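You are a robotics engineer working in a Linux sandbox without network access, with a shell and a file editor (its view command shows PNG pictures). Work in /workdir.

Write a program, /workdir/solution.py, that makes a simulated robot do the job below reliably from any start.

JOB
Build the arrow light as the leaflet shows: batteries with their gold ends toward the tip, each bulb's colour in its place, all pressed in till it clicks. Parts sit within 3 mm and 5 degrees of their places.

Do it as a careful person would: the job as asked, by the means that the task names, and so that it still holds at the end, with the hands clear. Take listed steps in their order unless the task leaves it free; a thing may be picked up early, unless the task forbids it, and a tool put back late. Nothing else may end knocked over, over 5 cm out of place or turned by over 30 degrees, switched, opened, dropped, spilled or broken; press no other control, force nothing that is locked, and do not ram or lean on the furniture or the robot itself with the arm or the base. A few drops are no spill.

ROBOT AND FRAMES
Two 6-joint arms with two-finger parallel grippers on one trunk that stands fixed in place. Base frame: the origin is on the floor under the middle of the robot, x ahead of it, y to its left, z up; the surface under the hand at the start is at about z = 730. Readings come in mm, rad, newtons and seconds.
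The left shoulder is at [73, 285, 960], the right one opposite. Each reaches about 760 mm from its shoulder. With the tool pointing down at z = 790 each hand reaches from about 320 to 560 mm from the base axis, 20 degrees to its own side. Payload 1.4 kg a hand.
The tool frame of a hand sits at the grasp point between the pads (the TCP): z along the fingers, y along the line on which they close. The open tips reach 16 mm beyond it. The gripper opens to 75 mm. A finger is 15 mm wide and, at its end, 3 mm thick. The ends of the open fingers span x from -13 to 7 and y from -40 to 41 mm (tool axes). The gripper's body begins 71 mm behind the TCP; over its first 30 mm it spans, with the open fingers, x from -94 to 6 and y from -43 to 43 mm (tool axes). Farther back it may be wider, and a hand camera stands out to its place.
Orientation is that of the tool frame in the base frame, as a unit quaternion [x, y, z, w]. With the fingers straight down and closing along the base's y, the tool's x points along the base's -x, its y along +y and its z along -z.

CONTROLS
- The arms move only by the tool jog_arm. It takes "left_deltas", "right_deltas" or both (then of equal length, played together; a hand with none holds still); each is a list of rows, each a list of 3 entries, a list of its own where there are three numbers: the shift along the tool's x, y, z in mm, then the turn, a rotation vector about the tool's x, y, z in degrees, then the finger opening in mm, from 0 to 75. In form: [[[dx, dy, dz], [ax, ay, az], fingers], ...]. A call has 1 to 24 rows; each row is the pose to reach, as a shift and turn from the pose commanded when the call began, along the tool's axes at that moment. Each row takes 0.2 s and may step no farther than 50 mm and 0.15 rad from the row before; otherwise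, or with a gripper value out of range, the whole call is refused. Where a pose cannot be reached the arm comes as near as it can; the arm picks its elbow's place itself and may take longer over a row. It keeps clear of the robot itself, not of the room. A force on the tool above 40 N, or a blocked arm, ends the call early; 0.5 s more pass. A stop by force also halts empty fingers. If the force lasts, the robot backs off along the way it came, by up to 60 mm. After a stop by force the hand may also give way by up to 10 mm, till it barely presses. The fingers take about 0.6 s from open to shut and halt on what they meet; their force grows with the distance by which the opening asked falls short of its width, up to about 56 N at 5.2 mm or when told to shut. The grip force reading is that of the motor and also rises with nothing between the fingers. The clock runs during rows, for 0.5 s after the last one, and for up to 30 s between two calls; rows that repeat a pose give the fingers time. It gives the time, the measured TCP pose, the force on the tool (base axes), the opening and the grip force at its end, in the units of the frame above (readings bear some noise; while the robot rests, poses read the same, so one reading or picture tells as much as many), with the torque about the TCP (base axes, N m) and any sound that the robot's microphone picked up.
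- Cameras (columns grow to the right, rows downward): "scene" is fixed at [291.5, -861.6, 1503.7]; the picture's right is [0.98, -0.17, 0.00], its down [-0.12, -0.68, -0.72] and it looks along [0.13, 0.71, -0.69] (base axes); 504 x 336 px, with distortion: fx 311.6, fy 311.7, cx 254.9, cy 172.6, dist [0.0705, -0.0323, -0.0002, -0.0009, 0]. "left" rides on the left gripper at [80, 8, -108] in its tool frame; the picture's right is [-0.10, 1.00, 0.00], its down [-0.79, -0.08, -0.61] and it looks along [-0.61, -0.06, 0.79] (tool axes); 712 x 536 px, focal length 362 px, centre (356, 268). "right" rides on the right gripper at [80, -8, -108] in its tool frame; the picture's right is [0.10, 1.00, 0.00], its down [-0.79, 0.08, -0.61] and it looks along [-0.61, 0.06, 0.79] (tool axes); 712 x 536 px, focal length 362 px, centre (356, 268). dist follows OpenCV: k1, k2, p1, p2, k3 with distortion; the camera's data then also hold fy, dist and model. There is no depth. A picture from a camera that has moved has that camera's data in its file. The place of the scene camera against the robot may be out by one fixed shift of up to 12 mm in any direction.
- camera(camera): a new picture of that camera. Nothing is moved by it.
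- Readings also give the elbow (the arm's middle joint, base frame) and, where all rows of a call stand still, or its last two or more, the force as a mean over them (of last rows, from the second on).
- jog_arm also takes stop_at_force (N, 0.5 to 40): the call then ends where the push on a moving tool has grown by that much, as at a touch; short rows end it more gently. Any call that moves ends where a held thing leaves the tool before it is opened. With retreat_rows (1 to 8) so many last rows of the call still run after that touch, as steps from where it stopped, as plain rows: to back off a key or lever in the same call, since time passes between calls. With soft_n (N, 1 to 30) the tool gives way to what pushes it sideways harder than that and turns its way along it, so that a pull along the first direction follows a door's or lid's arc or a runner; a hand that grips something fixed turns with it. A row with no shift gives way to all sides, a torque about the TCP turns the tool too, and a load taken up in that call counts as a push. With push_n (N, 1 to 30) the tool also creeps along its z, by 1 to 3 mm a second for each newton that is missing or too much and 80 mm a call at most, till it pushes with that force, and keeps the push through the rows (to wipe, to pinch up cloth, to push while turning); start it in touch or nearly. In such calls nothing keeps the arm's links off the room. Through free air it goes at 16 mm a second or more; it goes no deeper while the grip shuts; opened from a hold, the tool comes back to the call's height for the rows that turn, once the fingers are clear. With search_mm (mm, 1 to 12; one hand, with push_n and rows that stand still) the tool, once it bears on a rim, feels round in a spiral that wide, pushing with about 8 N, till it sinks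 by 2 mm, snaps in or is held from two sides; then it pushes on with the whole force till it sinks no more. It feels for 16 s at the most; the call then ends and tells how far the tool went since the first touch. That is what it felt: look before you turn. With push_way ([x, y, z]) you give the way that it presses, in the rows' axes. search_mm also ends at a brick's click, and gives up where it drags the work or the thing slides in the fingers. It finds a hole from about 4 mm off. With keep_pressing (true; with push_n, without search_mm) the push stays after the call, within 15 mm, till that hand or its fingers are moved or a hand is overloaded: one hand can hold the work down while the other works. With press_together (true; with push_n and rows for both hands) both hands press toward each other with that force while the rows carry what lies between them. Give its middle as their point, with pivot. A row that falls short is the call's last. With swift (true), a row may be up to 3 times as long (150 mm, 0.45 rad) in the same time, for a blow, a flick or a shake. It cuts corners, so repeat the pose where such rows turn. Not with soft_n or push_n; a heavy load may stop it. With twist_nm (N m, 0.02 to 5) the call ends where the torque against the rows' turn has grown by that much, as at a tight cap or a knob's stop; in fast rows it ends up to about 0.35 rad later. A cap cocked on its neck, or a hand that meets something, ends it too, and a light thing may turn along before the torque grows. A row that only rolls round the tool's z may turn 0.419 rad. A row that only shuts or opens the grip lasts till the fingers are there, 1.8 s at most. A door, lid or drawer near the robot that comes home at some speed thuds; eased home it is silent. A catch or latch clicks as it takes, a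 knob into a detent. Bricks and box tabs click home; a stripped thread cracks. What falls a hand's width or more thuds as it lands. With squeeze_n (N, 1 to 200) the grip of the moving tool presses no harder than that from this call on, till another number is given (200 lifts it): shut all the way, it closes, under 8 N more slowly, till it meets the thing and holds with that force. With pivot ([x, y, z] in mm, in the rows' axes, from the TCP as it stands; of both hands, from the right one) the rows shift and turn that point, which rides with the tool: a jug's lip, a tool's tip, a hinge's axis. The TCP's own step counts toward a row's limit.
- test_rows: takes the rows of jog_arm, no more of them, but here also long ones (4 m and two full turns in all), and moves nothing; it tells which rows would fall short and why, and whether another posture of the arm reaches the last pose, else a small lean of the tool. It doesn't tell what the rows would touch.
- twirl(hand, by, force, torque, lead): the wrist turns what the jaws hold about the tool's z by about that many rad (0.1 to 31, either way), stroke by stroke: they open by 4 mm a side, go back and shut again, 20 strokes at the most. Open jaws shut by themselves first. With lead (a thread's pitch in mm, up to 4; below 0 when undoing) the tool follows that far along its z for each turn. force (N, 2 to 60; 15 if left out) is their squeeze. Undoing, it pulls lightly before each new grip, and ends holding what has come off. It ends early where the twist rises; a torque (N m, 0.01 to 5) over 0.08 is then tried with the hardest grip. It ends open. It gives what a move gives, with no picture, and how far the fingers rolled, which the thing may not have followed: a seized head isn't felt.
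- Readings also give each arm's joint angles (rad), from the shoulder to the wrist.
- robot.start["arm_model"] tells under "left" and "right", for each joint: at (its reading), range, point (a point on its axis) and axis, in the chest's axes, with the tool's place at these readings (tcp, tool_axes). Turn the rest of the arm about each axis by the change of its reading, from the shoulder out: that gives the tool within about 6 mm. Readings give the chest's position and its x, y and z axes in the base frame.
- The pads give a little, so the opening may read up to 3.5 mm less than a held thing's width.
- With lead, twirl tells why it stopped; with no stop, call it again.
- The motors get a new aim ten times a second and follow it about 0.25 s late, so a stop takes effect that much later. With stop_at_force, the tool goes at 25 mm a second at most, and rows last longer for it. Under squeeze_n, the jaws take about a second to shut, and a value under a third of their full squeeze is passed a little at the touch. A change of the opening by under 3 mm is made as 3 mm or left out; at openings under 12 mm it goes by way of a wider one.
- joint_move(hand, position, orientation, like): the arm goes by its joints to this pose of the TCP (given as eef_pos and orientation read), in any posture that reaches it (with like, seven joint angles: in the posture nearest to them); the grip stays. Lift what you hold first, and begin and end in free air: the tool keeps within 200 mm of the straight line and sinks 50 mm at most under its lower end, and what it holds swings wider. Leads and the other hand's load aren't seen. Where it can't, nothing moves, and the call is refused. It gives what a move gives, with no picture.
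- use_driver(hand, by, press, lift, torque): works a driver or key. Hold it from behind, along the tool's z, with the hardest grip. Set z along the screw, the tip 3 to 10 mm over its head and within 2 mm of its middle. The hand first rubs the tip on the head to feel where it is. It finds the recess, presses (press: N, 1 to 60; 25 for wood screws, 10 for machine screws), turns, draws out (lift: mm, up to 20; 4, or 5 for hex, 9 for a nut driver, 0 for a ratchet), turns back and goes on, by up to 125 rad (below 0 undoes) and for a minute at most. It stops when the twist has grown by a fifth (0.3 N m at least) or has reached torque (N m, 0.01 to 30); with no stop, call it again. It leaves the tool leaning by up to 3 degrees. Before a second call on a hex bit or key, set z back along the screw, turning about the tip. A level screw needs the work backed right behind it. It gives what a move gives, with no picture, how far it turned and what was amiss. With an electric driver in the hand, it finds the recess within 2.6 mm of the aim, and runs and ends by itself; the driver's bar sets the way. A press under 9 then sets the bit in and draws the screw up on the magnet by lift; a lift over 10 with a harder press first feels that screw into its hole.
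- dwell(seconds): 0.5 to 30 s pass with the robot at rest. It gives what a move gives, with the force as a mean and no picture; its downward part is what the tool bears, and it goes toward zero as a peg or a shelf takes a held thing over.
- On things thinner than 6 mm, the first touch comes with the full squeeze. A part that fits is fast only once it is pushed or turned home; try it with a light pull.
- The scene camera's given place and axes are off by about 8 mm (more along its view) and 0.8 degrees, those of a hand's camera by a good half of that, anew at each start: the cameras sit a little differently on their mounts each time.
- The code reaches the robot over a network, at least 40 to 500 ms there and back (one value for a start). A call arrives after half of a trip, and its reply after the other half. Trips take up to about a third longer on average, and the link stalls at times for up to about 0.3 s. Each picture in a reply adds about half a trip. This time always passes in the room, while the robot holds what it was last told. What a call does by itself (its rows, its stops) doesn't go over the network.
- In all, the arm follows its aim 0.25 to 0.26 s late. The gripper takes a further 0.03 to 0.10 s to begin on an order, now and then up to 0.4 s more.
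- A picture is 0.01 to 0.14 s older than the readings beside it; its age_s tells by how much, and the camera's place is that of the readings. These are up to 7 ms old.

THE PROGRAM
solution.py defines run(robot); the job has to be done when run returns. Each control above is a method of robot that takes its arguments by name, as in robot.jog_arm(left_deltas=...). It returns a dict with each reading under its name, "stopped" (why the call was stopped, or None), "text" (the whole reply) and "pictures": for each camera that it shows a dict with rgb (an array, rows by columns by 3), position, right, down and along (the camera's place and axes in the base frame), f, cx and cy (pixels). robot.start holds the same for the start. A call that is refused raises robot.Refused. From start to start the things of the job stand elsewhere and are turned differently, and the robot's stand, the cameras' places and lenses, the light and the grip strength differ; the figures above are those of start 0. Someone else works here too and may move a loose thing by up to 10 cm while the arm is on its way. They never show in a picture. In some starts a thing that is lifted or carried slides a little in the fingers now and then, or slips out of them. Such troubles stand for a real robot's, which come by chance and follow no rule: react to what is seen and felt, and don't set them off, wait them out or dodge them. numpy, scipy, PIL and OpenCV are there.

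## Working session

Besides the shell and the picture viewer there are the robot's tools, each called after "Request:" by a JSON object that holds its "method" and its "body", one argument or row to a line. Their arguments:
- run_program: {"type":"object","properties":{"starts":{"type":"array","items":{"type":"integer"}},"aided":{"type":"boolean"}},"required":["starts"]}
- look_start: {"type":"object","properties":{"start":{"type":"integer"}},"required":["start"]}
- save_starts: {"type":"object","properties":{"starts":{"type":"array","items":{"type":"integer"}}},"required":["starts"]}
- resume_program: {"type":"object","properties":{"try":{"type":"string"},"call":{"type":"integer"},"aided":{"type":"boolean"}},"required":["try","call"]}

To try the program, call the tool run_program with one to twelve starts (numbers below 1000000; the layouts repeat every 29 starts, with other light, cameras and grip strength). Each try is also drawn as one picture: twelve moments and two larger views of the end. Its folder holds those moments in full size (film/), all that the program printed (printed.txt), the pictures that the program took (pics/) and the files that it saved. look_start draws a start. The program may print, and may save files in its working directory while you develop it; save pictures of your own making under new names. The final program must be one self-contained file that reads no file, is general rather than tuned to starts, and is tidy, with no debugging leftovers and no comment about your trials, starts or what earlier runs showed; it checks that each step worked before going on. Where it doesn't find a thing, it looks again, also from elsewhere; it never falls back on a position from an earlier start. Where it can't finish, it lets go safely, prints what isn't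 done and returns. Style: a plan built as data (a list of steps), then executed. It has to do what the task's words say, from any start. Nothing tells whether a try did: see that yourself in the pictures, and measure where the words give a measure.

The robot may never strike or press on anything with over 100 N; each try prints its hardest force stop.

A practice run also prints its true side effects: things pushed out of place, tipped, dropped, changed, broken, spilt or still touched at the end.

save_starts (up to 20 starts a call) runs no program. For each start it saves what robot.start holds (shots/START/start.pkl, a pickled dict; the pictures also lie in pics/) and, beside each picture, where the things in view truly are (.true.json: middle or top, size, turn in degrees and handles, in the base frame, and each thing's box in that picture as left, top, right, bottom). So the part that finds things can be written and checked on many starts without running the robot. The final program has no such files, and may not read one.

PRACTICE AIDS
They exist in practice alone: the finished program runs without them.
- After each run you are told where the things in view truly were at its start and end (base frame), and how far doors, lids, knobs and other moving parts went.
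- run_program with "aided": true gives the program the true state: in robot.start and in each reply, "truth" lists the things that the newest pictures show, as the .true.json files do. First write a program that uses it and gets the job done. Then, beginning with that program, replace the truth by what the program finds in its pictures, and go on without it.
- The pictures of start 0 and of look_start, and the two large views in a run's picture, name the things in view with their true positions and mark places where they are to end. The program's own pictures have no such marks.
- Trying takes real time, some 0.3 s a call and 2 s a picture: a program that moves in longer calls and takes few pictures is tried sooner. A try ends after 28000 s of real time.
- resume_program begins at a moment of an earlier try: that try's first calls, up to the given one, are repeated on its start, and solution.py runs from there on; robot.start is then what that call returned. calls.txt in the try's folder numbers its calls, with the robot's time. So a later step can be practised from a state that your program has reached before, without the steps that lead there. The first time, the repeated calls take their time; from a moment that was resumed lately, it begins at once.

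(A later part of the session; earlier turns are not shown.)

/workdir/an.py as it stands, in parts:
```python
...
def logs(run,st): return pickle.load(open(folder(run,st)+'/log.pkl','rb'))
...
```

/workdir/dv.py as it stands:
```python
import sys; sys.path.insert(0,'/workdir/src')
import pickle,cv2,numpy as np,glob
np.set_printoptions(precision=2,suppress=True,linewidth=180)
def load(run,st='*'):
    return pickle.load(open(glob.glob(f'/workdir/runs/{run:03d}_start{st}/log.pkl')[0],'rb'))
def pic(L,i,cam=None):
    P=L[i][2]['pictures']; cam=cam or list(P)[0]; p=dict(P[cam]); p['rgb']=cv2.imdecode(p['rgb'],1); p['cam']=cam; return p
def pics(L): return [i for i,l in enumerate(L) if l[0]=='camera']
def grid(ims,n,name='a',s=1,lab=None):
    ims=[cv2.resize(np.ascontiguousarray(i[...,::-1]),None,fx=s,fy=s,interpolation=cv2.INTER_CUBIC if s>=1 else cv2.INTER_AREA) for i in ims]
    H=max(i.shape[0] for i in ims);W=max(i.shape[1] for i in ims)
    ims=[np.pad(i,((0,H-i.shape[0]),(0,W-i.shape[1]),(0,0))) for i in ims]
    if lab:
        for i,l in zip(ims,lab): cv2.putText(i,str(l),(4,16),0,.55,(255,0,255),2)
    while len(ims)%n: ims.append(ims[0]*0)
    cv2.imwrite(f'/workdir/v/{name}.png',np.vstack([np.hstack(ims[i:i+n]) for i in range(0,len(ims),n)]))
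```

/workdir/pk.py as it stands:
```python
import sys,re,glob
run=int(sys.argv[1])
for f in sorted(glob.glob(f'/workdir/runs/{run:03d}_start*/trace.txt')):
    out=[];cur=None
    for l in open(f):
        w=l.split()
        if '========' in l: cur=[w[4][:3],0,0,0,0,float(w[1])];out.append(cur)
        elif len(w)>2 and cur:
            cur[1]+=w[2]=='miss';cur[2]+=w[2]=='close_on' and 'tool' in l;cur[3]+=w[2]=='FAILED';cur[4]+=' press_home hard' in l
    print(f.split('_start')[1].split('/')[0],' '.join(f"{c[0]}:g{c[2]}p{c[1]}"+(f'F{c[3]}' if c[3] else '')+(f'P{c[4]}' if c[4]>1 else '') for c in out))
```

Request:
{"method": "run_program", "body": {
  "starts": [7,10,4,5,8,9,11,12,15,16,18,22],
  "aided": true
}}

```text
start 7: the program ran to its end; ended at 1472 s after 839 calls; force stops 0; side effects: none; picture: runs/034_start7/film.png
truly, at the start (base frame, mm): arrow light case middle [500.0, 180.0, 754.0], turned -90.0 degrees; teal arrow face middle [490.0, 493.0, 760.0], turned -86.0 degrees; white party plaque middle [543.0, -231.0, 746.0], turned -89.0 degrees; black switch knob middle [393.0, 614.0, 749.0], turned -86.0 degrees; blue and gold battery middle [665.0, -86.0, 737.0], turned 43.0 degrees; blue and gold battery middle [571.0, 20.0, 737.0], turned 177.0 degrees; red push-in bulb middle [424.0, -334.0, 741.0], turned -81.0 degrees; yellow push-in bulb middle [472.0, 35.0, 741.0], turned 71.0 degrees; blue push-in bulb middle [485.0, -229.0, 762.0], turned -89.0 degrees; red push-in bulb middle [484.0, -119.0, 762.0], turned -89.0 degrees; yellow push-in bulb middle [593.0, -113.0, 750.0], turned -155.0 degrees; blue push-in bulb middle [399.0, -111.0, 750.0], turned 118.0 degrees; red push-in bulb middle [591.0, -209.0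, 750.0], turned -61.0 degrees; yellow push-in bulb middle [387.0, -40.0, 743.0], turned -129.0 degrees; blue push-in bulb middle [585.0, -271.0, 750.0], turned 151.0 degrees; bulb board middle [512.0, -146.0, 741.0], turned -89.0 degrees
truly, at the end (base frame, mm): arrow light case middle [345.0, 63.0, 754.0], turned 60.0 degrees; teal arrow face middle [346.0, 64.0, 773.0], turned 60.0 degrees; white party plaque middle [313.0, 8.0, 775.0], turned 60.0 degrees; black switch knob middle [371.0, 109.0, 778.0], turned -148.0 degrees; red push-in bulb middle [309.0, 67.0, 781.0], turned 17.0 degrees; red push-in bulb middle [415.0, 80.0, 781.0], turned -108.0 degrees; yellow push-in bulb middle [398.0, 155.0, 781.0], turned -150.0 degrees; red push-in bulb middle [316.0, -52.0, 781.0], turned -85.0 degrees; yellow push-in bulb middle [284.0, 24.0, 781.0], turned -93.0 degrees; arrow face board middle [490.0, 495.0, 740.0], turned -86.0 degrees; yellow birthday t-shirt middle [300.0, 769.0, 758.0], its own corners (two of the hem, then the upper outer ends) [[237.0, 787.0, 732.0], [266.0, 700.0, 732.0], [296.0, 673.0, 731.0], [256.0, 851.0, 731.0]], the middle of its top edge [400.0, 748.0, 732.0], 20% lying open
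battery in the middle: the battery is not where it was
clicked 13 clock 1471.8 cpu 128

start 10: the program ran to its end; ended at 1972 s after 1228 calls; force stops 1, the hardest at 40 N; side effects: none; picture: runs/034_start10/film.png
truly, at the start (base frame, mm): arrow light case middle [556.0, -63.0, 754.0], turned -91.0 degrees; teal arrow face middle [533.0, 246.0, 760.0], turned -90.0 degrees; white party plaque middle [652.0, -395.0, 746.0], turned -109.0 degrees; black switch knob middle [523.0, 419.0, 740.0], turned 88.0 degrees; blue and gold battery middle [563.0, -404.0, 746.0], turned -179.0 degrees; blue and gold battery middle [433.0, -493.0, 737.0], turned 72.0 degrees; red push-in bulb middle [565.0, -472.0, 750.0], turned -127.0 degrees; yellow push-in bulb middle [553.0, -526.0, 750.0], turned 176.0 degrees; blue push-in bulb middle [639.0, -501.0, 750.0], turned -110.0 degrees; red push-in bulb middle [532.0, -368.0, 762.0], turned -90.0 degrees; yellow push-in bulb middle [419.0, -248.0, 741.0], turned 179.0 degrees; blue push-in bulb middle [480.0, -340.0, 762.0], turned -90.0 degrees; red push-in bulb middle [515.0, -272.0, 750.0], turned 19.0 degrees; yellow push-in bulb middle [633.0, -577.0, 741.0], turned -62.0 degrees; blue push-in bulb middle [648.0, -250.0, 750.0], turned -10.0 degrees; bulb board middle [560.0, -395.0, 741.0], turned -90.0 degrees
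truly, at the end (base frame, mm): arrow light case middle [369.0, 18.0, 754.0], turned -51.0 degrees; teal arrow face middle [369.0, 17.0, 773.0], turned -51.0 degrees; white party plaque middle [328.0, 67.0, 775.0], turned -51.0 degrees; black switch knob middle [402.0, -23.0, 778.0], turned 34.0 degrees; red push-in bulb middle [271.0, 85.0, 781.0], turned -145.0 degrees; yellow push-in bulb middle [354.0, 88.0, 781.0], turned -127.0 degrees; blue push-in bulb middle [334.0, 8.0, 781.0], turned 39.0 degrees; red push-in bulb middle [385.0, 50.0, 781.0], turned 31.0 degrees; yellow push-in bulb middle [303.0, 47.0, 781.0], turned -50.0 degrees; blue push-in bulb middle [322.0, 127.0, 781.0], turned 17.0 degrees; red push-in bulb middle [360.0, -54.0, 781.0], turned -58.0 degrees; yellow push-in bulb middle [436.0, -64.0, 781.0], turned -17.0 degrees; blue push-in bulb middle [724.0, -190.0, 741.0], turned -69.0 degrees; yellow birthday t-shirt middle [350.0, 519.0, 758.0], its own corners (two of the hem, then the upper outer ends) [[287.0, 537.0, 732.0], [316.0, 450.0, 732.0], [346.0, 423.0, 731.0], [306.0, 601.0, 731.0]], the middle of its top edge [450.0, 498.0, 732.0], 20% lying open; bulb board middle [560.0, -395.0, 741.0], turned -90.0 degrees; arrow face board middle [533.0, 249.0, 740.0], turned -90.0 degrees
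battery at the tail: the battery at the tail does not click
blue bulb on the wing: no blue is to be seen
blue bulb on the wing: no blue is to be seen
GAVE UP blue bulb on the wing
clicked 12 clock 1971.8 cpu 173

start 4: the program ran to its end; ended at 1616 s after 823 calls; force stops 0; side effects: none; picture: runs/034_start4/film.png
truly, at the start (base frame, mm): arrow light case middle [476.0, -109.0, 754.0], turned 0.0 degrees; teal arrow face middle [462.0, 246.0, 760.0], turned -95.0 degrees; white party plaque middle [540.0, -480.0, 746.0], turned -90.0 degrees; black switch knob middle [386.0, 381.0, 749.0], turned -95.0 degrees; blue and gold battery middle [479.0, -346.0, 746.0], turned 11.0 degrees; blue and gold battery middle [633.0, -425.0, 737.0], turned -98.0 degrees; red push-in bulb middle [347.0, -499.0, 741.0], turned -130.0 degrees; yellow push-in bulb middle [430.0, -285.0, 762.0], turned -90.0 degrees; blue push-in bulb middle [468.0, -588.0, 741.0], turned -127.0 degrees; red push-in bulb middle [485.0, -271.0, 750.0], turned -31.0 degrees; yellow push-in bulb middle [430.0, -395.0, 762.0], turned -90.0 degrees; blue push-in bulb middle [574.0, -311.0, 750.0], turned 176.0 degrees; red push-in bulb middle [595.0, -488.0, 750.0], turned 153.0 degrees; yellow push-in bulb middle [578.0, -372.0, 752.0], turned 180.0 degrees; blue push-in bulb middle [581.0, -430.0, 750.0], turned 141.0 degrees; arrow face board middle [463.0, 249.0, 740.0], turned -95.0 degrees
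truly, at the end (base frame, mm): arrow light case middle [368.0, -28.0, 754.0], turned -36.0 degrees; teal arrow face middle [369.0, -28.0, 773.0], turned -36.0 degrees; white party plaque middle [316.0, 10.0, 775.0], turned -36.0 degrees; black switch knob middle [410.0, -59.0, 778.0], turned -171.0 degrees; red push-in bulb middle [377.0, -99.0, 781.0], turned 104.0 degrees; yellow push-in bulb middle [296.0, -17.0, 781.0], turned -127.0 degrees; blue push-in bulb middle [439.0, -15.0, 781.0], turned 12.0 degrees; red push-in bulb middle [376.0, 7.0, 781.0], turned -131.0 degrees; yellow push-in bulb middle [453.0, -90.0, 781.0], turned 56.0 degrees; blue push-in bulb middle [295.0, 66.0, 781.0], turned -91.0 degrees; red push-in bulb middle [256.0, 13.0, 781.0], turned -111.0 degrees; yellow push-in bulb middle [335.0, 36.0, 781.0], turned -156.0 degrees; blue push-in bulb middle [337.0, -46.0, 781.0], turned -120.0 degrees; yellow birthday t-shirt middle [300.0, 519.0, 758.0], its own corners (two of the hem, then the upper outer ends) [[237.0, 537.0, 732.0], [266.0, 450.0, 732.0], [296.0, 423.0, 731.0], [256.0, 601.0, 731.0]], the middle of its top edge [400.0, 498.0, 732.0], 20% lying open; bulb board middle [510.0, -395.0, 741.0], turned -90.0 degrees; arrow face board middle [463.0, 249.0, 740.0], turned -95.0 degrees
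battery at the tail: the battery cannot go in as it is held
clicked 13 clock 1616.2 cpu 99

start 5: the program ran to its end; ended at 1706 s after 872 calls; force stops 0; side effects: none; picture: runs/034_start5/film.png
truly, at the start (base frame, mm): arrow light case middle [445.0, 3.0, 754.0], turned 171.0 degrees; teal arrow face middle [526.0, 302.0, 760.0], turned -95.0 degrees; white party plaque middle [494.0, -450.0, 746.0], turned 28.0 degrees; black switch knob middle [449.0, 436.0, 749.0], turned -95.0 degrees; blue and gold battery middle [570.0, -186.0, 737.0], turned 168.0 degrees; blue and gold battery middle [540.0, -320.0, 750.0], turned -90.0 degrees; red push-in bulb middle [605.0, -291.0, 750.0], turned -102.0 degrees; yellow push-in bulb middle [375.0, -246.0, 743.0], turned 151.0 degrees; blue push-in bulb middle [363.0, -472.0, 741.0], turned 180.0 degrees; red push-in bulb middle [609.0, -453.0, 750.0], turned 146.0 degrees; yellow push-in bulb middle [389.0, -349.0, 743.0], turned -110.0 degrees; blue push-in bulb middle [474.0, -207.0, 750.0], turned 127.0 degrees; red push-in bulb middle [482.0, -263.0, 762.0], turned -90.0 degrees; yellow push-in bulb middle [657.0, -228.0, 741.0], turned 20.0 degrees; blue push-in bulb middle [579.0, -351.0, 750.0], turned 132.0 degrees; bulb board middle [510.0, -345.0, 741.0], turned -90.0 degrees
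truly, at the end (base frame, mm): arrow light case middle [380.0, -16.0, 754.0], turned 108.0 degrees; teal arrow face middle [379.0, -16.0, 773.0], turned 108.0 degrees; white party plaque middle [399.0, -77.0, 775.0], turned 108.0 degrees; black switch knob middle [364.0, 34.0, 778.0], turned -101.0 degrees; red push-in bulb middle [414.0, 47.0, 781.0], turned -150.0 degrees; yellow push-in bulb middle [347.0, 84.0, 781.0], turned -77.0 degrees; blue push-in bulb middle [416.0, -20.0, 781.0], turned -13.0 degrees; red push-in bulb middle [447.0, -115.0, 781.0], turned 150.0 degrees; yellow push-in bulb middle [369.0, -88.0, 781.0], turned 166.0 degrees; blue push-in bulb middle [315.0, 15.0, 781.0], turned -172.0 degrees; red push-in bulb middle [353.0, -40.0, 781.0], turned -63.0 degrees; yellow push-in bulb middle [431.0, -67.0, 781.0], turned -62.0 degrees; blue push-in bulb middle [384.0, -135.0, 781.0], turned 151.0 degrees; yellow birthday t-shirt middle [300.0, 569.0, 758.0], its own corners (two of the hem, then the upper outer ends) [[237.0, 587.0, 732.0], [266.0, 500.0, 732.0], [296.0, 473.0, 731.0], [256.0, 651.0, 731.0]], the middle of its top edge [400.0, 548.0, 732.0], 20% lying open; bulb board middle [508.0, -366.0, 741.0], turned -94.0 degrees; arrow face board middle [526.0, 304.0, 740.0], turned -95.0 degrees
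battery at the tail: stopped in row 4 (right hand): the held thing left the tool; the commanded pose is now the measured one
yellow bulb right of the plaque: the fingers did not get down round the yellow
blue bulb on the wing: the blue cannot go in as it is held
clicked 13 clock 1705.6 cpu 122

start 8: the program ran to its end; ended at 1485 s after 879 calls; force stops 1, the hardest at 40 N; side effects: none; picture: runs/034_start8/film.png
truly, at the start (base frame, mm): arrow light case middle [413.0, -64.0, 754.0], turned 161.0 degrees; teal arrow face middle [496.0, 261.0, 760.0], turned -89.0 degrees; white party plaque middle [540.0, -480.0, 746.0], turned -90.0 degrees; black switch knob middle [406.0, 388.0, 749.0], turned -89.0 degrees; blue and gold battery middle [511.0, -340.0, 746.0], turned 17.0 degrees; blue and gold battery middle [359.0, -485.0, 737.0], turned -139.0 degrees; red push-in bulb middle [603.0, -392.0, 750.0], turned 150.0 degrees; yellow push-in bulb middle [598.0, -504.0, 750.0], turned -175.0 degrees; blue push-in bulb middle [496.0, -261.0, 750.0], turned -12.0 degrees; red push-in bulb middle [592.0, -337.0, 750.0], turned -51.0 degrees; yellow push-in bulb middle [474.0, -547.0, 744.0], turned -148.0 degrees; blue push-in bulb middle [416.0, -234.0, 743.0], turned 61.0 degrees; red push-in bulb middle [657.0, -280.0, 741.0], turned -7.0 degrees; yellow push-in bulb middle [386.0, -323.0, 741.0], turned 60.0 degrees; blue push-in bulb middle [348.0, -383.0, 741.0], turned -87.0 degrees; arrow face board middle [496.0, 264.0, 740.0], turned -89.0 degrees
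truly, at the end (base frame, mm): arrow light case middle [383.0, -106.0, 754.0], turned -180.0 degrees; teal arrow face middle [384.0, -105.0, 773.0], turned -180.0 degrees; white party plaque middle [448.0, -105.0, 775.0], turned -180.0 degrees; black switch knob middle [331.0, -106.0, 778.0], turned 158.0 degrees; red push-in bulb middle [333.0, -54.0, 781.0], turned -37.0 degrees; yellow push-in bulb middle [448.0, -138.0, 781.0], turned -157.0 degrees; blue push-in bulb middle [398.0, -73.0, 781.0], turned 32.0 degrees; red push-in bulb middle [498.0, -72.0, 781.0], turned -78.0 degrees; yellow push-in bulb middle [278.0, -107.0, 781.0], turned -76.0 degrees; blue push-in bulb middle [334.0, -158.0, 781.0], turned -94.0 degrees; red push-in bulb middle [398.0, -139.0, 781.0], turned -167.0 degrees; yellow push-in bulb middle [448.0, -72.0, 781.0], turned 99.0 degrees; blue push-in bulb middle [498.0, -138.0, 781.0], turned -23.0 degrees; yellow birthday t-shirt middle [300.0, 519.0, 758.0], its own corners (two of the hem, then the upper outer ends) [[237.0, 537.0, 732.0], [266.0, 450.0, 732.0], [296.0, 423.0, 731.0], [256.0, 601.0, 731.0]], the middle of its top edge [400.0, 498.0, 732.0], 20% lying open; bulb board middle [511.0, -394.0, 741.0], turned -93.0 degrees; arrow face board middle [496.0, 264.0, 740.0], turned -89.0 degrees
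battery at the tail: the battery at the tail does not click
battery at the tail: the battery cannot go in as it is held
clicked 13 clock 1485.1 cpu 115

start 9: the program ran to its end; ended at 1169 s after 566 calls; force stops 0; side effects: none; picture: runs/034_start9/film.png
truly, at the start (base frame, mm): arrow light case middle [474.0, -51.0, 754.0], turned -1.0 degrees; teal arrow face middle [484.0, 296.0, 760.0], turned -100.0 degrees; white party plaque middle [540.0, -430.0, 746.0], turned -90.0 degrees; black switch knob middle [420.0, 437.0, 749.0], turned -100.0 degrees; blue and gold battery middle [507.0, -195.0, 745.0], turned -91.0 degrees; blue and gold battery middle [596.0, -437.0, 746.0], turned 150.0 degrees; red push-in bulb middle [430.0, -455.0, 762.0], turned -90.0 degrees; yellow push-in bulb middle [534.0, -163.0, 743.0], turned 54.0 degrees; blue push-in bulb middle [364.0, -194.0, 741.0], turned -169.0 degrees; red push-in bulb middle [635.0, -374.0, 741.0], turned -59.0 degrees; yellow push-in bulb middle [576.0, -519.0, 741.0], turned -150.0 degrees; blue push-in bulb middle [585.0, -252.0, 750.0], turned 42.0 degrees; red push-in bulb middle [397.0, -378.0, 750.0], turned 108.0 degrees; yellow push-in bulb middle [589.0, -301.0, 750.0], turned 145.0 degrees; blue push-in bulb middle [490.0, -501.0, 743.0], turned -37.0 degrees; arrow face board middle [485.0, 299.0, 740.0], turned -100.0 degrees
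truly, at the end (base frame, mm): arrow light case middle [371.0, -2.0, 754.0], turned -36.0 degrees; teal arrow face middle [371.0, -2.0, 773.0], turned -35.0 degrees; white party plaque middle [319.0, 36.0, 775.0], turned -35.0 degrees; black switch knob middle [414.0, -33.0, 778.0], turned -119.0 degrees; red push-in bulb middle [259.0, 38.0, 781.0], turned 80.0 degrees; yellow push-in bulb middle [534.0, -163.0, 743.0], turned 54.0 degrees; blue push-in bulb middle [364.0, -194.0, 741.0], turned -169.0 degrees; red push-in bulb middle [379.0, 33.0, 781.0], turned -105.0 degrees; yellow push-in bulb middle [576.0, -519.0, 741.0], turned -150.0 degrees; blue push-in bulb middle [585.0, -252.0, 750.0], turned 41.0 degrees; red push-in bulb middle [181.0, -385.0, 741.0], turned -135.0 degrees; yellow push-in bulb middle [589.0, -301.0, 750.0], turned 146.0 degrees; blue push-in bulb middle [490.0, -501.0, 743.0], turned -37.0 degrees; yellow birthday t-shirt middle [300.0, 569.0, 758.0], its own corners (two of the hem, then the upper outer ends) [[237.0, 587.0, 732.0], [266.0, 500.0, 732.0], [296.0, 473.0, 731.0], [256.0, 651.0, 731.0]], the middle of its top edge [400.0, 548.0, 732.0], 20% lying open; bulb board middle [510.0, -345.0, 741.0], turned -90.0 degrees; arrow face board middle [484.0, 299.0, 740.0], turned -100.0 degrees
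battery in the middle: the battery cannot go in as it is held
battery in the middle: the battery cannot go in as it is held
red bulb on the wing: no way to take the red
red bulb on the wing: no way to take the red
red bulb on the wing: no way to take the red
red bulb on the wing: no way to take the red
red bulb on the wing: no way to take the red
red bulb on the wing: no way to take the red
red bulb on the wing: development limit
GAVE UP red bulb on the wing
clicked 6 clock 1168.8 cpu 95

start 11: the program ran to its end; ended at 1602 s after 885 calls; force stops 0; side effects: none; picture: runs/034_start11/film.png
truly, at the start (base frame, mm): arrow light case middle [501.0, -8.0, 754.0], turned 179.0 degrees; teal arrow face middle [572.0, 293.0, 760.0], turned -86.0 degrees; white party plaque middle [610.0, -499.0, 743.0], turned -177.0 degrees; black switch knob middle [475.0, 413.0, 749.0], turned -86.0 degrees; blue and gold battery middle [570.0, -410.0, 746.0], turned 81.0 degrees; blue and gold battery middle [660.0, -448.0, 746.0], turned -22.0 degrees; red push-in bulb middle [499.0, -569.0, 741.0], turned 110.0 degrees; yellow push-in bulb middle [632.0, -159.0, 741.0], turned -9.0 degrees; blue push-in bulb middle [532.0, -428.0, 762.0], turned -90.0 degrees; red push-in bulb middle [495.0, -117.0, 741.0], turned -63.0 degrees; yellow push-in bulb middle [641.0, -357.0, 750.0], turned -110.0 degrees; blue push-in bulb middle [441.0, -353.0, 743.0], turned -58.0 degrees; red push-in bulb middle [506.0, -190.0, 744.0], turned 159.0 degrees; yellow push-in bulb middle [417.0, -406.0, 741.0], turned 94.0 degrees; blue push-in bulb middle [586.0, -279.0, 750.0], turned 114.0 degrees; bulb board middle [560.0, -345.0, 741.0], turned -90.0 degrees
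truly, at the end (base frame, mm): arrow light case middle [383.0, -37.0, 754.0], turned 96.0 degrees; teal arrow face middle [382.0, -36.0, 773.0], turned 96.0 degrees; black switch knob middle [378.0, 15.0, 778.0], turned -103.0 degrees; red push-in bulb middle [430.0, 18.0, 781.0], turned -25.0 degrees; yellow push-in bulb middle [356.0, -104.0, 781.0], turned 10.0 degrees; red push-in bulb middle [427.0, -147.0, 781.0], turned -178.0 degrees; red push-in bulb middle [351.0, -55.0, 781.0], turned 121.0 degrees; yellow push-in bulb middle [372.0, 68.0, 781.0], turned 162.0 degrees; yellow birthday t-shirt middle [350.0, 569.0, 758.0], its own corners (two of the hem, then the upper outer ends) [[287.0, 587.0, 732.0], [316.0, 500.0, 732.0], [346.0, 473.0, 731.0], [306.0, 651.0, 731.0]], the middle of its top edge [450.0, 548.0, 732.0], 20% lying open; bulb board middle [561.0, -346.0, 741.0], turned -90.0 degrees; arrow face board middle [572.0, 294.0, 740.0], turned -85.0 degrees
battery at the tail: the battery is not where it was
blue bulb on the wing: the blue cannot go in as it is held
clicked 13 clock 1602.3 cpu 127

start 12: the program ran to its end; ended at 1721 s after 869 calls; force stops 0; side effects: none; picture: runs/034_start12/film.png
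truly, at the start (base frame, mm): arrow light case middle [500.0, 81.0, 754.0], turned -90.0 degrees; teal arrow face middle [493.0, 406.0, 760.0], turned -94.0 degrees; white party plaque middle [630.0, -308.0, 744.0], turned -121.0 degrees; black switch knob middle [416.0, 540.0, 749.0], turned -94.0 degrees; blue and gold battery middle [534.0, -326.0, 746.0], turned -33.0 degrees; blue and gold battery middle [629.0, -222.0, 744.0], turned 175.0 degrees; red push-in bulb middle [592.0, -168.0, 750.0], turned 111.0 degrees; yellow push-in bulb middle [377.0, -150.0, 741.0], turned -149.0 degrees; blue push-in bulb middle [543.0, -56.0, 741.0], turned 33.0 degrees; red push-in bulb middle [533.0, -397.0, 744.0], turned -16.0 degrees; yellow push-in bulb middle [469.0, -369.0, 750.0], turned 32.0 degrees; blue push-in bulb middle [430.0, -190.0, 762.0], turned -90.0 degrees; red push-in bulb middle [487.0, -109.0, 750.0], turned 96.0 degrees; yellow push-in bulb middle [388.0, -88.0, 743.0], turned 136.0 degrees; blue push-in bulb middle [400.0, -274.0, 750.0], turned 155.0 degrees; arrow face board middle [494.0, 408.0, 740.0], turned -94.0 degrees
truly, at the end (base frame, mm): arrow light case middle [343.0, 3.0, 754.0], turned 60.0 degrees; teal arrow face middle [343.0, 3.0, 773.0], turned 60.0 degrees; white party plaque middle [311.0, -53.0, 775.0], turned 60.0 degrees; black switch knob middle [369.0, 49.0, 778.0], turned -105.0 degrees; red push-in bulb middle [314.0, -113.0, 781.0], turned 114.0 degrees; yellow push-in bulb middle [282.0, -36.0, 781.0], turned -97.0 degrees; blue push-in bulb middle [323.0, 72.0, 781.0], turned 145.0 degrees; red push-in bulb middle [413.0, 20.0, 781.0], turned 97.0 degrees; yellow push-in bulb middle [339.0, -69.0, 781.0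], turned 127.0 degrees; blue push-in bulb middle [364.0, -26.0, 781.0], turned -48.0 degrees; red push-in bulb middle [307.0, 7.0, 781.0], turned -62.0 degrees; yellow push-in bulb middle [396.0, 94.0, 781.0], turned -138.0 degrees; blue push-in bulb middle [257.0, -80.0, 781.0], turned -106.0 degrees; yellow birthday t-shirt middle [300.0, 669.0, 758.0], its own corners (two of the hem, then the upper outer ends) [[237.0, 687.0, 732.0], [266.0, 600.0, 732.0], [296.0, 573.0, 731.0], [256.0, 751.0, 731.0]], the middle of its top edge [400.0, 648.0, 732.0], 20% lying open; arrow face board middle [494.0, 408.0, 740.0], turned -94.0 degrees; bulb board middle [510.0, -245.0, 741.0], turned -90.0 degrees
plaque: the plaque cannot go in as it is held
yellow bulb at the tip: the fingers did not get down round the yellow
clicked 13 clock 1720.9 cpu 120

start 15: the program ran to its end; ended at 1426 s after 801 calls; force stops 0; side effects: none; picture: runs/034_start15/film.png
truly, at the start (base frame, mm): arrow light case middle [492.0, -15.0, 754.0], turned 1.0 degrees; teal arrow face middle [477.0, 288.0, 760.0], turned -104.0 degrees; white party plaque middle [436.0, -506.0, 744.0], turned 134.0 degrees; black switch knob middle [423.0, 433.0, 749.0], turned -104.0 degrees; blue and gold battery middle [403.0, -304.0, 746.0], turned 143.0 degrees; blue and gold battery middle [616.0, -334.0, 746.0], turned -20.0 degrees; red push-in bulb middle [635.0, -371.0, 743.0], turned 30.0 degrees; yellow push-in bulb middle [402.0, -202.0, 750.0], turned 124.0 degrees; blue push-in bulb middle [519.0, -420.0, 750.0], turned 24.0 degrees; red push-in bulb middle [482.0, -318.0, 762.0], turned -90.0 degrees; yellow push-in bulb middle [590.0, -476.0, 750.0],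 turned -108.0 degrees; blue push-in bulb middle [611.0, -240.0, 750.0], turned -71.0 degrees; red push-in bulb middle [541.0, -173.0, 741.0], turned 104.0 degrees; yellow push-in bulb middle [367.0, -339.0, 741.0], turned -147.0 degrees; blue push-in bulb middle [472.0, -136.0, 741.0], turned -131.0 degrees; bulb board middle [510.0, -345.0, 741.0], turned -90.0 degrees
truly, at the end (base frame, mm): arrow light case middle [380.0, -16.0, 754.0], turned -25.0 degrees; teal arrow face middle [380.0, -16.0, 773.0], turned -25.0 degrees; white party plaque middle [322.0, 11.0, 775.0], turned -25.0 degrees; black switch knob middle [428.0, -38.0, 778.0], turned -176.0 degrees; red push-in bulb middle [263.0, 2.0, 781.0], turned -130.0 degrees; red push-in bulb middle [381.0, 20.0, 781.0], turned -146.0 degrees; blue push-in bulb middle [353.0, -40.0, 781.0], turned 83.0 degrees; yellow birthday t-shirt middle [300.0, 569.0, 758.0], its own corners (two of the hem, then the upper outer ends) [[237.0, 587.0, 732.0], [266.0, 500.0, 732.0], [296.0, 473.0, 731.0], [256.0, 651.0, 731.0]], the middle of its top edge [400.0, 548.0, 732.0], 20% lying open; bulb board middle [510.0, -345.0, 741.0], turned -90.0 degrees; arrow face board middle [479.0, 290.0, 740.0], turned -104.0 degrees
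yellow bulb left of the plaque: the yellow is not in the fingers
clicked 13 clock 1426.0 cpu 104

start 16: the program ran to its end; ended at 1837 s after 1036 calls; force stops 0; side effects: none; picture: runs/034_start16/film.png
truly, at the start (base frame, mm): arrow light case middle [450.0, -10.0, 754.0], turned -4.0 degrees; teal arrow face middle [469.0, 283.0, 760.0], turned -101.0 degrees; white party plaque middle [540.0, -430.0, 746.0], turned -90.0 degrees; black switch knob middle [408.0, 425.0, 749.0], turned -101.0 degrees; blue and gold battery middle [631.0, -335.0, 743.0], turned -175.0 degrees; blue and gold battery middle [402.0, -343.0, 746.0], turned 38.0 degrees; red push-in bulb middle [501.0, -229.0, 750.0], turned -27.0 degrees; yellow push-in bulb middle [550.0, -214.0, 750.0], turned -83.0 degrees; blue push-in bulb middle [364.0, -509.0, 741.0], turned -116.0 degrees; red push-in bulb middle [485.0, -501.0, 743.0], turned 3.0 degrees; yellow push-in bulb middle [596.0, -472.0, 750.0], turned 110.0 degrees; blue push-in bulb middle [597.0, -403.0, 750.0], turned -64.0 degrees; red push-in bulb middle [603.0, -260.0, 750.0], turned 93.0 degrees; yellow push-in bulb middle [355.0, -279.0, 741.0], turned 121.0 degrees; blue push-in bulb middle [383.0, -198.0, 743.0], turned 162.0 degrees; arrow face board middle [469.0, 285.0, 740.0], turned -101.0 degrees
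truly, at the end (base frame, mm): arrow light case middle [371.0, -23.0, 754.0], turned -36.0 degrees; teal arrow face middle [371.0, -23.0, 773.0], turned -36.0 degrees; white party plaque middle [319.0, 14.0, 775.0], turned -36.0 degrees; black switch knob middle [414.0, -54.0, 778.0], turned 168.0 degrees; red push-in bulb middle [259.0, 17.0, 781.0], turned 133.0 degrees; yellow push-in bulb middle [338.0, 41.0, 781.0], turned -144.0 degrees; blue push-in bulb middle [340.0, -42.0, 781.0], turned -3.0 degrees; red push-in bulb middle [381.0, -95.0, 781.0], turned 90.0 degrees; yellow push-in bulb middle [299.0, -13.0, 781.0], turned -142.0 degrees; blue push-in bulb middle [297.0, 70.0, 781.0], turned -97.0 degrees; red push-in bulb middle [379.0, 12.0, 781.0], turned 135.0 degrees; yellow push-in bulb middle [457.0, -85.0, 781.0], turned -162.0 degrees; blue push-in bulb middle [442.0, -10.0, 781.0], turned 101.0 degrees; yellow birthday t-shirt middle [300.0, 569.0, 758.0], its own corners (two of the hem, then the upper outer ends) [[237.0, 587.0, 732.0], [266.0, 500.0, 732.0], [296.0, 473.0, 731.0], [256.0, 651.0, 731.0]], the middle of its top edge [400.0, 548.0, 732.0], 20% lying open; arrow face board middle [469.0, 285.0, 740.0], turned -101.0 degrees; bulb board middle [510.0, -345.0, 741.0], turned -90.0 degrees
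case: stopped in row 12 (left hand): the held thing left the tool; the commanded pose is now the measured one
battery in the middle: the battery cannot go in as it is held
red bulb at the tail: the red bulb at the tail is not in its place
clicked 13 clock 1836.5 cpu 131

start 18: the program ran to its end; ended at 1495 s after 849 calls; force stops 0; side effects: none; picture: runs/034_start18/film.png
truly, at the start (base frame, mm): arrow light case middle [458.0, 29.0, 754.0], turned 173.0 degrees; teal arrow face middle [490.0, 351.0, 760.0], turned -93.0 degrees; white party plaque middle [540.0, -380.0, 746.0], turned -90.0 degrees; black switch knob middle [409.0, 484.0, 749.0], turned -93.0 degrees; blue and gold battery middle [595.0, -195.0, 746.0], turned -21.0 degrees; blue and gold battery middle [583.0, -345.0, 746.0], turned 111.0 degrees; red push-in bulb middle [460.0, -491.0, 741.0], turned 34.0 degrees; yellow push-in bulb middle [431.0, -148.0, 750.0], turned 78.0 degrees; blue push-in bulb middle [372.0, -330.0, 743.0], turned -151.0 degrees; red push-in bulb middle [359.0, -255.0, 741.0], turned 121.0 degrees; yellow push-in bulb middle [637.0, -375.0, 741.0], turned -113.0 degrees; blue push-in bulb middle [356.0, -229.0, 741.0], turned 155.0 degrees; red push-in bulb middle [518.0, -100.0, 741.0], turned -53.0 degrees; yellow push-in bulb middle [339.0, -356.0, 741.0], turned -28.0 degrees; blue push-in bulb middle [606.0, -260.0, 750.0], turned -126.0 degrees; arrow face board middle [490.0, 354.0, 740.0], turned -93.0 degrees
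truly, at the end (base frame, mm): arrow light case middle [355.0, -59.0, 754.0], turned 47.0 degrees; teal arrow face middle [354.0, -59.0, 773.0], turned 47.0 degrees; white party plaque middle [311.0, -107.0, 775.0], turned 48.0 degrees; black switch knob middle [391.0, -20.0, 778.0], turned -97.0 degrees; red push-in bulb middle [427.0, -57.0, 781.0], turned 97.0 degrees; yellow push-in bulb middle [427.0, 19.0, 781.0], turned 92.0 degrees; blue push-in bulb middle [350.0, 13.0, 781.0], turned 20.0 degrees; red push-in bulb middle [321.0, -47.0, 781.0], turned 136.0 degrees; yellow push-in bulb middle [336.0, -129.0, 781.0], turned 106.0 degrees; blue push-in bulb middle [370.0, -92.0, 781.0], turned 17.0 degrees; red push-in bulb middle [302.0, -165.0, 781.0], turned -91.0 degrees; yellow push-in bulb middle [287.0, -84.0, 781.0], turned 160.0 degrees; blue push-in bulb middle [253.0, -121.0, 781.0], turned -99.0 degrees; yellow birthday t-shirt middle [300.0, 619.0, 758.0], its own corners (two of the hem, then the upper outer ends) [[237.0, 637.0, 732.0], [266.0, 550.0, 732.0], [296.0, 523.0, 731.0], [256.0, 701.0, 731.0]], the middle of its top edge [400.0, 598.0, 732.0], 20% lying open; arrow face board middle [490.0, 354.0, 740.0], turned -93.0 degrees; bulb board middle [510.0, -295.0, 741.0], turned -90.0 degrees
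clicked 13 clock 1495.2 cpu 124

start 22: the program ran to its end; ended at 1548 s after 843 calls; force stops 1, the hardest at 40 N; side effects: none; picture: runs/034_start22/film.png
truly, at the start (base frame, mm): arrow light case middle [462.0, -9.0, 754.0], turned 168.0 degrees; teal arrow face middle [516.0, 314.0, 760.0], turned -91.0 degrees; white party plaque middle [540.0, -437.0, 746.0], turned -93.0 degrees; black switch knob middle [431.0, 443.0, 749.0], turned -91.0 degrees; blue and gold battery middle [603.0, -478.0, 746.0], turned 15.0 degrees; blue and gold battery middle [436.0, -315.0, 746.0], turned 27.0 degrees; red push-in bulb middle [483.0, -512.0, 741.0], turned -106.0 degrees; yellow push-in bulb middle [526.0, -188.0, 743.0], turned 87.0 degrees; blue push-in bulb middle [482.0, -432.0, 762.0], turned -93.0 degrees; red push-in bulb middle [592.0, -326.0, 750.0], turned 145.0 degrees; yellow push-in bulb middle [428.0, -142.0, 741.0], turned -61.0 degrees; blue push-in bulb middle [622.0, -156.0, 741.0], turned 47.0 degrees; red push-in bulb middle [628.0, -426.0, 743.0], turned 107.0 degrees; yellow push-in bulb middle [615.0, -371.0, 750.0], turned 11.0 degrees; blue push-in bulb middle [431.0, -402.0, 762.0], turned -93.0 degrees; arrow face board middle [516.0, 316.0, 740.0], turned -91.0 degrees
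truly, at the end (base frame, mm): arrow light case middle [353.0, -42.0, 754.0], turned 48.0 degrees; teal arrow face middle [352.0, -43.0, 773.0], turned 48.0 degrees; black switch knob middle [388.0, -3.0, 778.0], turned -147.0 degrees; yellow push-in bulb middle [334.0, -112.0, 781.0], turned -5.0 degrees; yellow push-in bulb middle [285.0, -68.0, 781.0], turned -40.0 degrees; blue push-in bulb middle [367.0, -75.0, 781.0], turned -132.0 degrees; yellow birthday t-shirt middle [300.0, 569.0, 758.0], its own corners (two of the hem, then the upper outer ends) [[237.0, 587.0, 732.0], [266.0, 500.0, 732.0], [296.0, 473.0, 731.0], [256.0, 651.0, 731.0]], the middle of its top edge [400.0, 548.0, 732.0], 20% lying open; bulb board middle [514.0, -351.0, 741.0], turned -93.0 degrees; arrow face board middle [517.0, 316.0, 740.0], turned -91.0 degrees
red bulb at the tail: out of reach
clicked 13 clock 1547.6 cpu 123
```

```bash
cd /workdir; python3 pk.py 34 | cut -c1-200; awk '/======== 8/{f=1} f' runs/034_start9/trace.txt | cut -c1-230 | head -42
```

```text
10 cas:g1p0 bat:g4p5F1P3 bat:g2p3 fac:g1p4 kno:g1p5 pla:g1p2 red:g2p1 red:g1p1 red:g2p1 yel:g2p1 yel:g2p1 yel:g2p3 blu:g1p1 blu:g2p1 blu:g0p0F2
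11 cas:g1p0 bat:g1p1F1 bat:g2p1 fac:g1p1 kno:g1p1 pla:g2p1 red:g2p2 red:g2p1 red:g1p1P2 yel:g2p2 yel:g2p1 yel:g2p1 blu:g1p1 blu:g2p1 blu:g3p2F1
12 cas:g1p0 bat:g1p2 bat:g2p1 fac:g1p2 kno:g1p1 pla:g3p7F1 red:g2p1 red:g2p1 red:g2p2 yel:g1p1 yel:g2p3 yel:g3p1F1 blu:g2p2 blu:g1p1 blu:g2p1
15 cas:g1p0 bat:g1p1 bat:g2p1 fac:g1p3 kno:g1p3 pla:g1p1 red:g2p1 red:g2p1 red:g1p1 yel:g2p1 yel:g3p3F1 yel:g2p1 blu:g1p1 blu:g2p1 blu:g2p1
16 cas:g2p0F1 bat:g1p10 bat:g3p7F1 fac:g1p4 kno:g1p1 pla:g1p2 red:g4p13F1P2 red:g2p1 red:g2p2 yel:g2p1 yel:g2p1 yel:g2p1 blu:g2p1 blu:g2p1 blu:g2p1P2
18 cas:g1p0 bat:g2p1 bat:g1p2 fac:g1p4 kno:g1p1 pla:g1p2 red:g2p1 red:g2p1 red:g2p1 yel:g2p2 yel:g1p2 yel:g2p1P2 blu:g1p8 blu:g2p1 blu:g1p3
22 cas:g1p0 bat:g2p3 bat:g2p1 fac:g1p8 kno:g1p3 pla:g1p2 red:g2p2F1 red:g1p1 red:g2p6 yel:g2p1 yel:g2p1 yel:g2p3 blu:g1p1 blu:g2p1 blu:g1p2
4 cas:g1p0 bat:g3p1F1 bat:g2p2 fac:g1p2 kno:g1p6 pla:g1p1 red:g2p1 red:g2p1 red:g1p1 yel:g1p1 yel:g2p1 yel:g1p1 blu:g2p1 blu:g2p1 blu:g2p1P2
5 cas:g1p0 bat:g2p1F1 bat:g2p4 fac:g1p2 kno:g1p1 pla:g1p1 red:g2p1 red:g1p1 red:g2p1 yel:g4p1F1 yel:g2p1 yel:g1p1 blu:g2p1 blu:g1p1 blu:g3p1F1
7 cas:g1p0 bat:g2p1 bat:g2p6F1 fac:g2p5 kno:g1p2 pla:g1p2 red:g2p2 red:g2p2 red:g1p1 yel:g1p2 yel:g2p2 yel:g2p2 blu:g1p2 blu:g2p2 blu:g2p1
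8 cas:g1p0 bat:g3p4F2P3 bat:g2p1 fac:g1p3 kno:g1p3 pla:g1p1 red:g2p1 red:g2p2 red:g2p1 yel:g1p2 yel:g2p1 yel:g2p1 blu:g1p1 blu:g1p2 blu:g2p1
9 cas:g1p0 bat:g2p1 bat:g4p12F2 fac:g1p6 kno:g1p3 pla:g1p1 red:g1p1 red:g2p1 red:g0p0F6
 489  1033 ======== 8 red bulb on the wing cpu 82
 492  1040 look r ['board', 'case'] (370.2,-2.7,-35.7) err[-0.8 -0.7  0. ] dyaw0.3
 495  1045 look r ['case'] (370.2,-2.7,-35.7) err[-0.8 -0.7  0. ] dyaw0.3
 498  1049 look r [] 
 501  1054 look r ['board', 'case'] (370.0,-2.3,-35.7) err[-1.  -0.3  0. ] dyaw0.3
 504  1058 look r ['board', 'case'] (369.9,-2.1,-35.7) err[-1.1 -0.1  0. ] dyaw0.3
 507  1063 look r ['case'] (370.0,-2.1,-35.8) err[-1.  -0.1  0. ] dyaw0.2
 510  1068 look r [] 
 513  1073 look r ['board'] 
 513  1073 inspect red [ 170.2 -382.5  742.3] ax[-0.88, 0.4, 0.26] flat=True s29 err[-2.9 -1.1 -1. ]
 513  1073 neighbour_in_the_way red [ 170.2 -382.5  742.3] ax[-0.88, 0.4, 0.26] flat=True s29
 513  1073 FAILED no way to take the red ['attempt:2345', 'fetch:2171', 'pick_up:2105', 'new:2447', 'neighbour_in_the_way:2097']
 513  1073 recover held False width 4.2
 516  1078 look r ['case'] (369.9,-2.1,-35.8) err[-1.1 -0.1  0. ] dyaw0.2
 519  1085 look r [] 
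 522  1090 look r ['board'] 
 522  1090 inspect red [ 170.  -382.4  742.5] ax[-0.87, 0.41, 0.26] flat=True s29 err[-3.1 -1.  -0.8]
 522  1090 neighbour_in_the_way red [ 170.  -382.4  742.5] ax[-0.87, 0.41, 0.26] flat=True s29
 522  1090 FAILED no way to take the red ['attempt:2345', 'fetch:2171', 'pick_up:2105', 'new:2447', 'neighbour_in_the_way:2097']
 522  1090 recover held False width 4.2
 525  1095 look r ['case'] (369.9,-2.1,-35.8) err[-1.1 -0.1  0. ] dyaw0.2
 528  1102 look r [] 
 531  1107 look r ['board'] 
 531  1107 inspect red [ 170.1 -382.4  742.3] ax[-0.87, 0.41, 0.26] flat=True s29 err[-3.  -1.2 -1. ]
 531  1107 neighbour_in_the_way red [ 170.1 -382.4  742.3] ax[-0.87, 0.41, 0.26] flat=True s29
 531  1107 FAILED no way to take the red ['attempt:2345', 'fetch:2171', 'pick_up:2105', 'new:2447', 'neighbour_in_the_way:2097']
 531  1107 recover held False width 4.2
 534  1112 look r ['case'] (369.8,-2.1,-35.8) err[-1.2 -0.1  0. ] dyaw0.2
 537  1118 look r [] 
 540  1123 look r ['board'] 
 540  1123 inspect red [ 170.1 -382.3  742.4] ax[-0.88, 0.41, 0.26] flat=True s29 err[-3.  -1.  -0.9]
 540  1123 neighbour_in_the_way red [ 170.1 -382.3  742.4] ax[-0.88, 0.41, 0.26] flat=True s29
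 540  1123 FAILED no way to take the red ['attempt:2345', 'fetch:2171', 'pick_up:2105', 'new:2447', 'neighbour_in_the_way:2097']
 540  1123 recover held False width 4.2
 543  1129 look r ['case'] (369.8,-2.1,-35.8) err[-1.2 -0.1  0. ] dyaw0.2
 546  1135 look r [] 
 549  1140 look r ['board'] 
 549  1140 inspect red [ 170.3 -382.5  742.4] ax[-0.88, 0.41, 0.26] flat=True s30 err[-2.8 -1.1 -0.9]
 549  1140 neighbour_in_the_way red [ 170.3 -382.5  742.4] ax[-0.88, 0.41, 0.26] flat=True s30
 549  1140 FAILED no way to take the red ['attempt:2345', 'fetch:2171', 'pick_up:2105', 'new:2447', 'neighbour_in_the_way:2097']
 549  1140 recover held False width 4.2
 552  1146 look r ['case'] (369.8,-2.1,-35.8) err[-1.2 -0.1  0. ] dyaw0.2
```

```bash
cd /workdir && cat > t49.py <<'E'
exec(open('an.py').read())
def track(run,st,key,pred):
    last=None
    for d in logs(run,st)[1]:
        b=[t['centre'] for t in d['truth'] or [] if key in t['name'] and pred(t['centre'])]
        if b and b!=last: print(d['n'],b,end='; ');last=b
    print()
track(34,9,'red push',lambda c:c[1]<-150 and c[0]<420)
track(34,5,'bulb board',lambda c:True)
track(34,10,'blue push',lambda c:c[0]>640 and c[1]>-300)
E
python3 t49.py | cut -c1-1500;  awk '/======== 14/{f=1} f' runs/034_start10/trace.txt | cut -c1-200 | head -12
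```

```text
43 [[397.0, -378.0, 750.0]]; 78 [[181.0, -385.0, 741.0]]; 448 [[282.0, -300.0, 773.0]]; 456 [[281.0, -299.0, 741.0], [181.0, -385.0, 741.0]]; 464 [[278.0, -302.0, 785.0], [181.0, -385.0, 741.0]]; 507 [[181.0, -385.0, 741.0]]; 
57 [[510.0, -345.0, 741.0]]; 152 [[508.0, -367.0, 741.0]]; 297 [[508.0, -366.0, 741.0]]; 
43 [[648.0, -250.0, 750.0]]; 78 [[724.0, -190.0, 741.0]]; 
 878  1549 ======== 14 blue bulb on the wing cpu 148
 881  1554 look r ['board'] 
 884  1557 look r [] 
 884  1557 inspect NONE at blue [ 644.4 -253.1  751.4] ax[-0.76, -0.57, 0.31] flat=False s25
 887  1561 look r ['case'] (366.2,16.9,-50.4) err[-2.8 -1.1  0. ] dyaw0.6
 890  1564 look r ['case'] (366.4,16.7,-50.4) err[-2.6 -1.3  0. ] dyaw0.6
 893  1567 look r [] 
 896  1570 look r ['board', 'case'] (367.7,17.0,-50.3) err[-1.3 -1.   0. ] dyaw0.7
 899  1573 look r ['board', 'case'] (367.9,17.1,-50.4) err[-1.1 -0.9  0. ] dyaw0.6
 902  1577 look r ['case'] (367.9,17.1,-50.4) err[-1.1 -0.9  0. ] dyaw0.6
 905  1580 look r ['board'] 
 908  1583 look r ['board'] 
```

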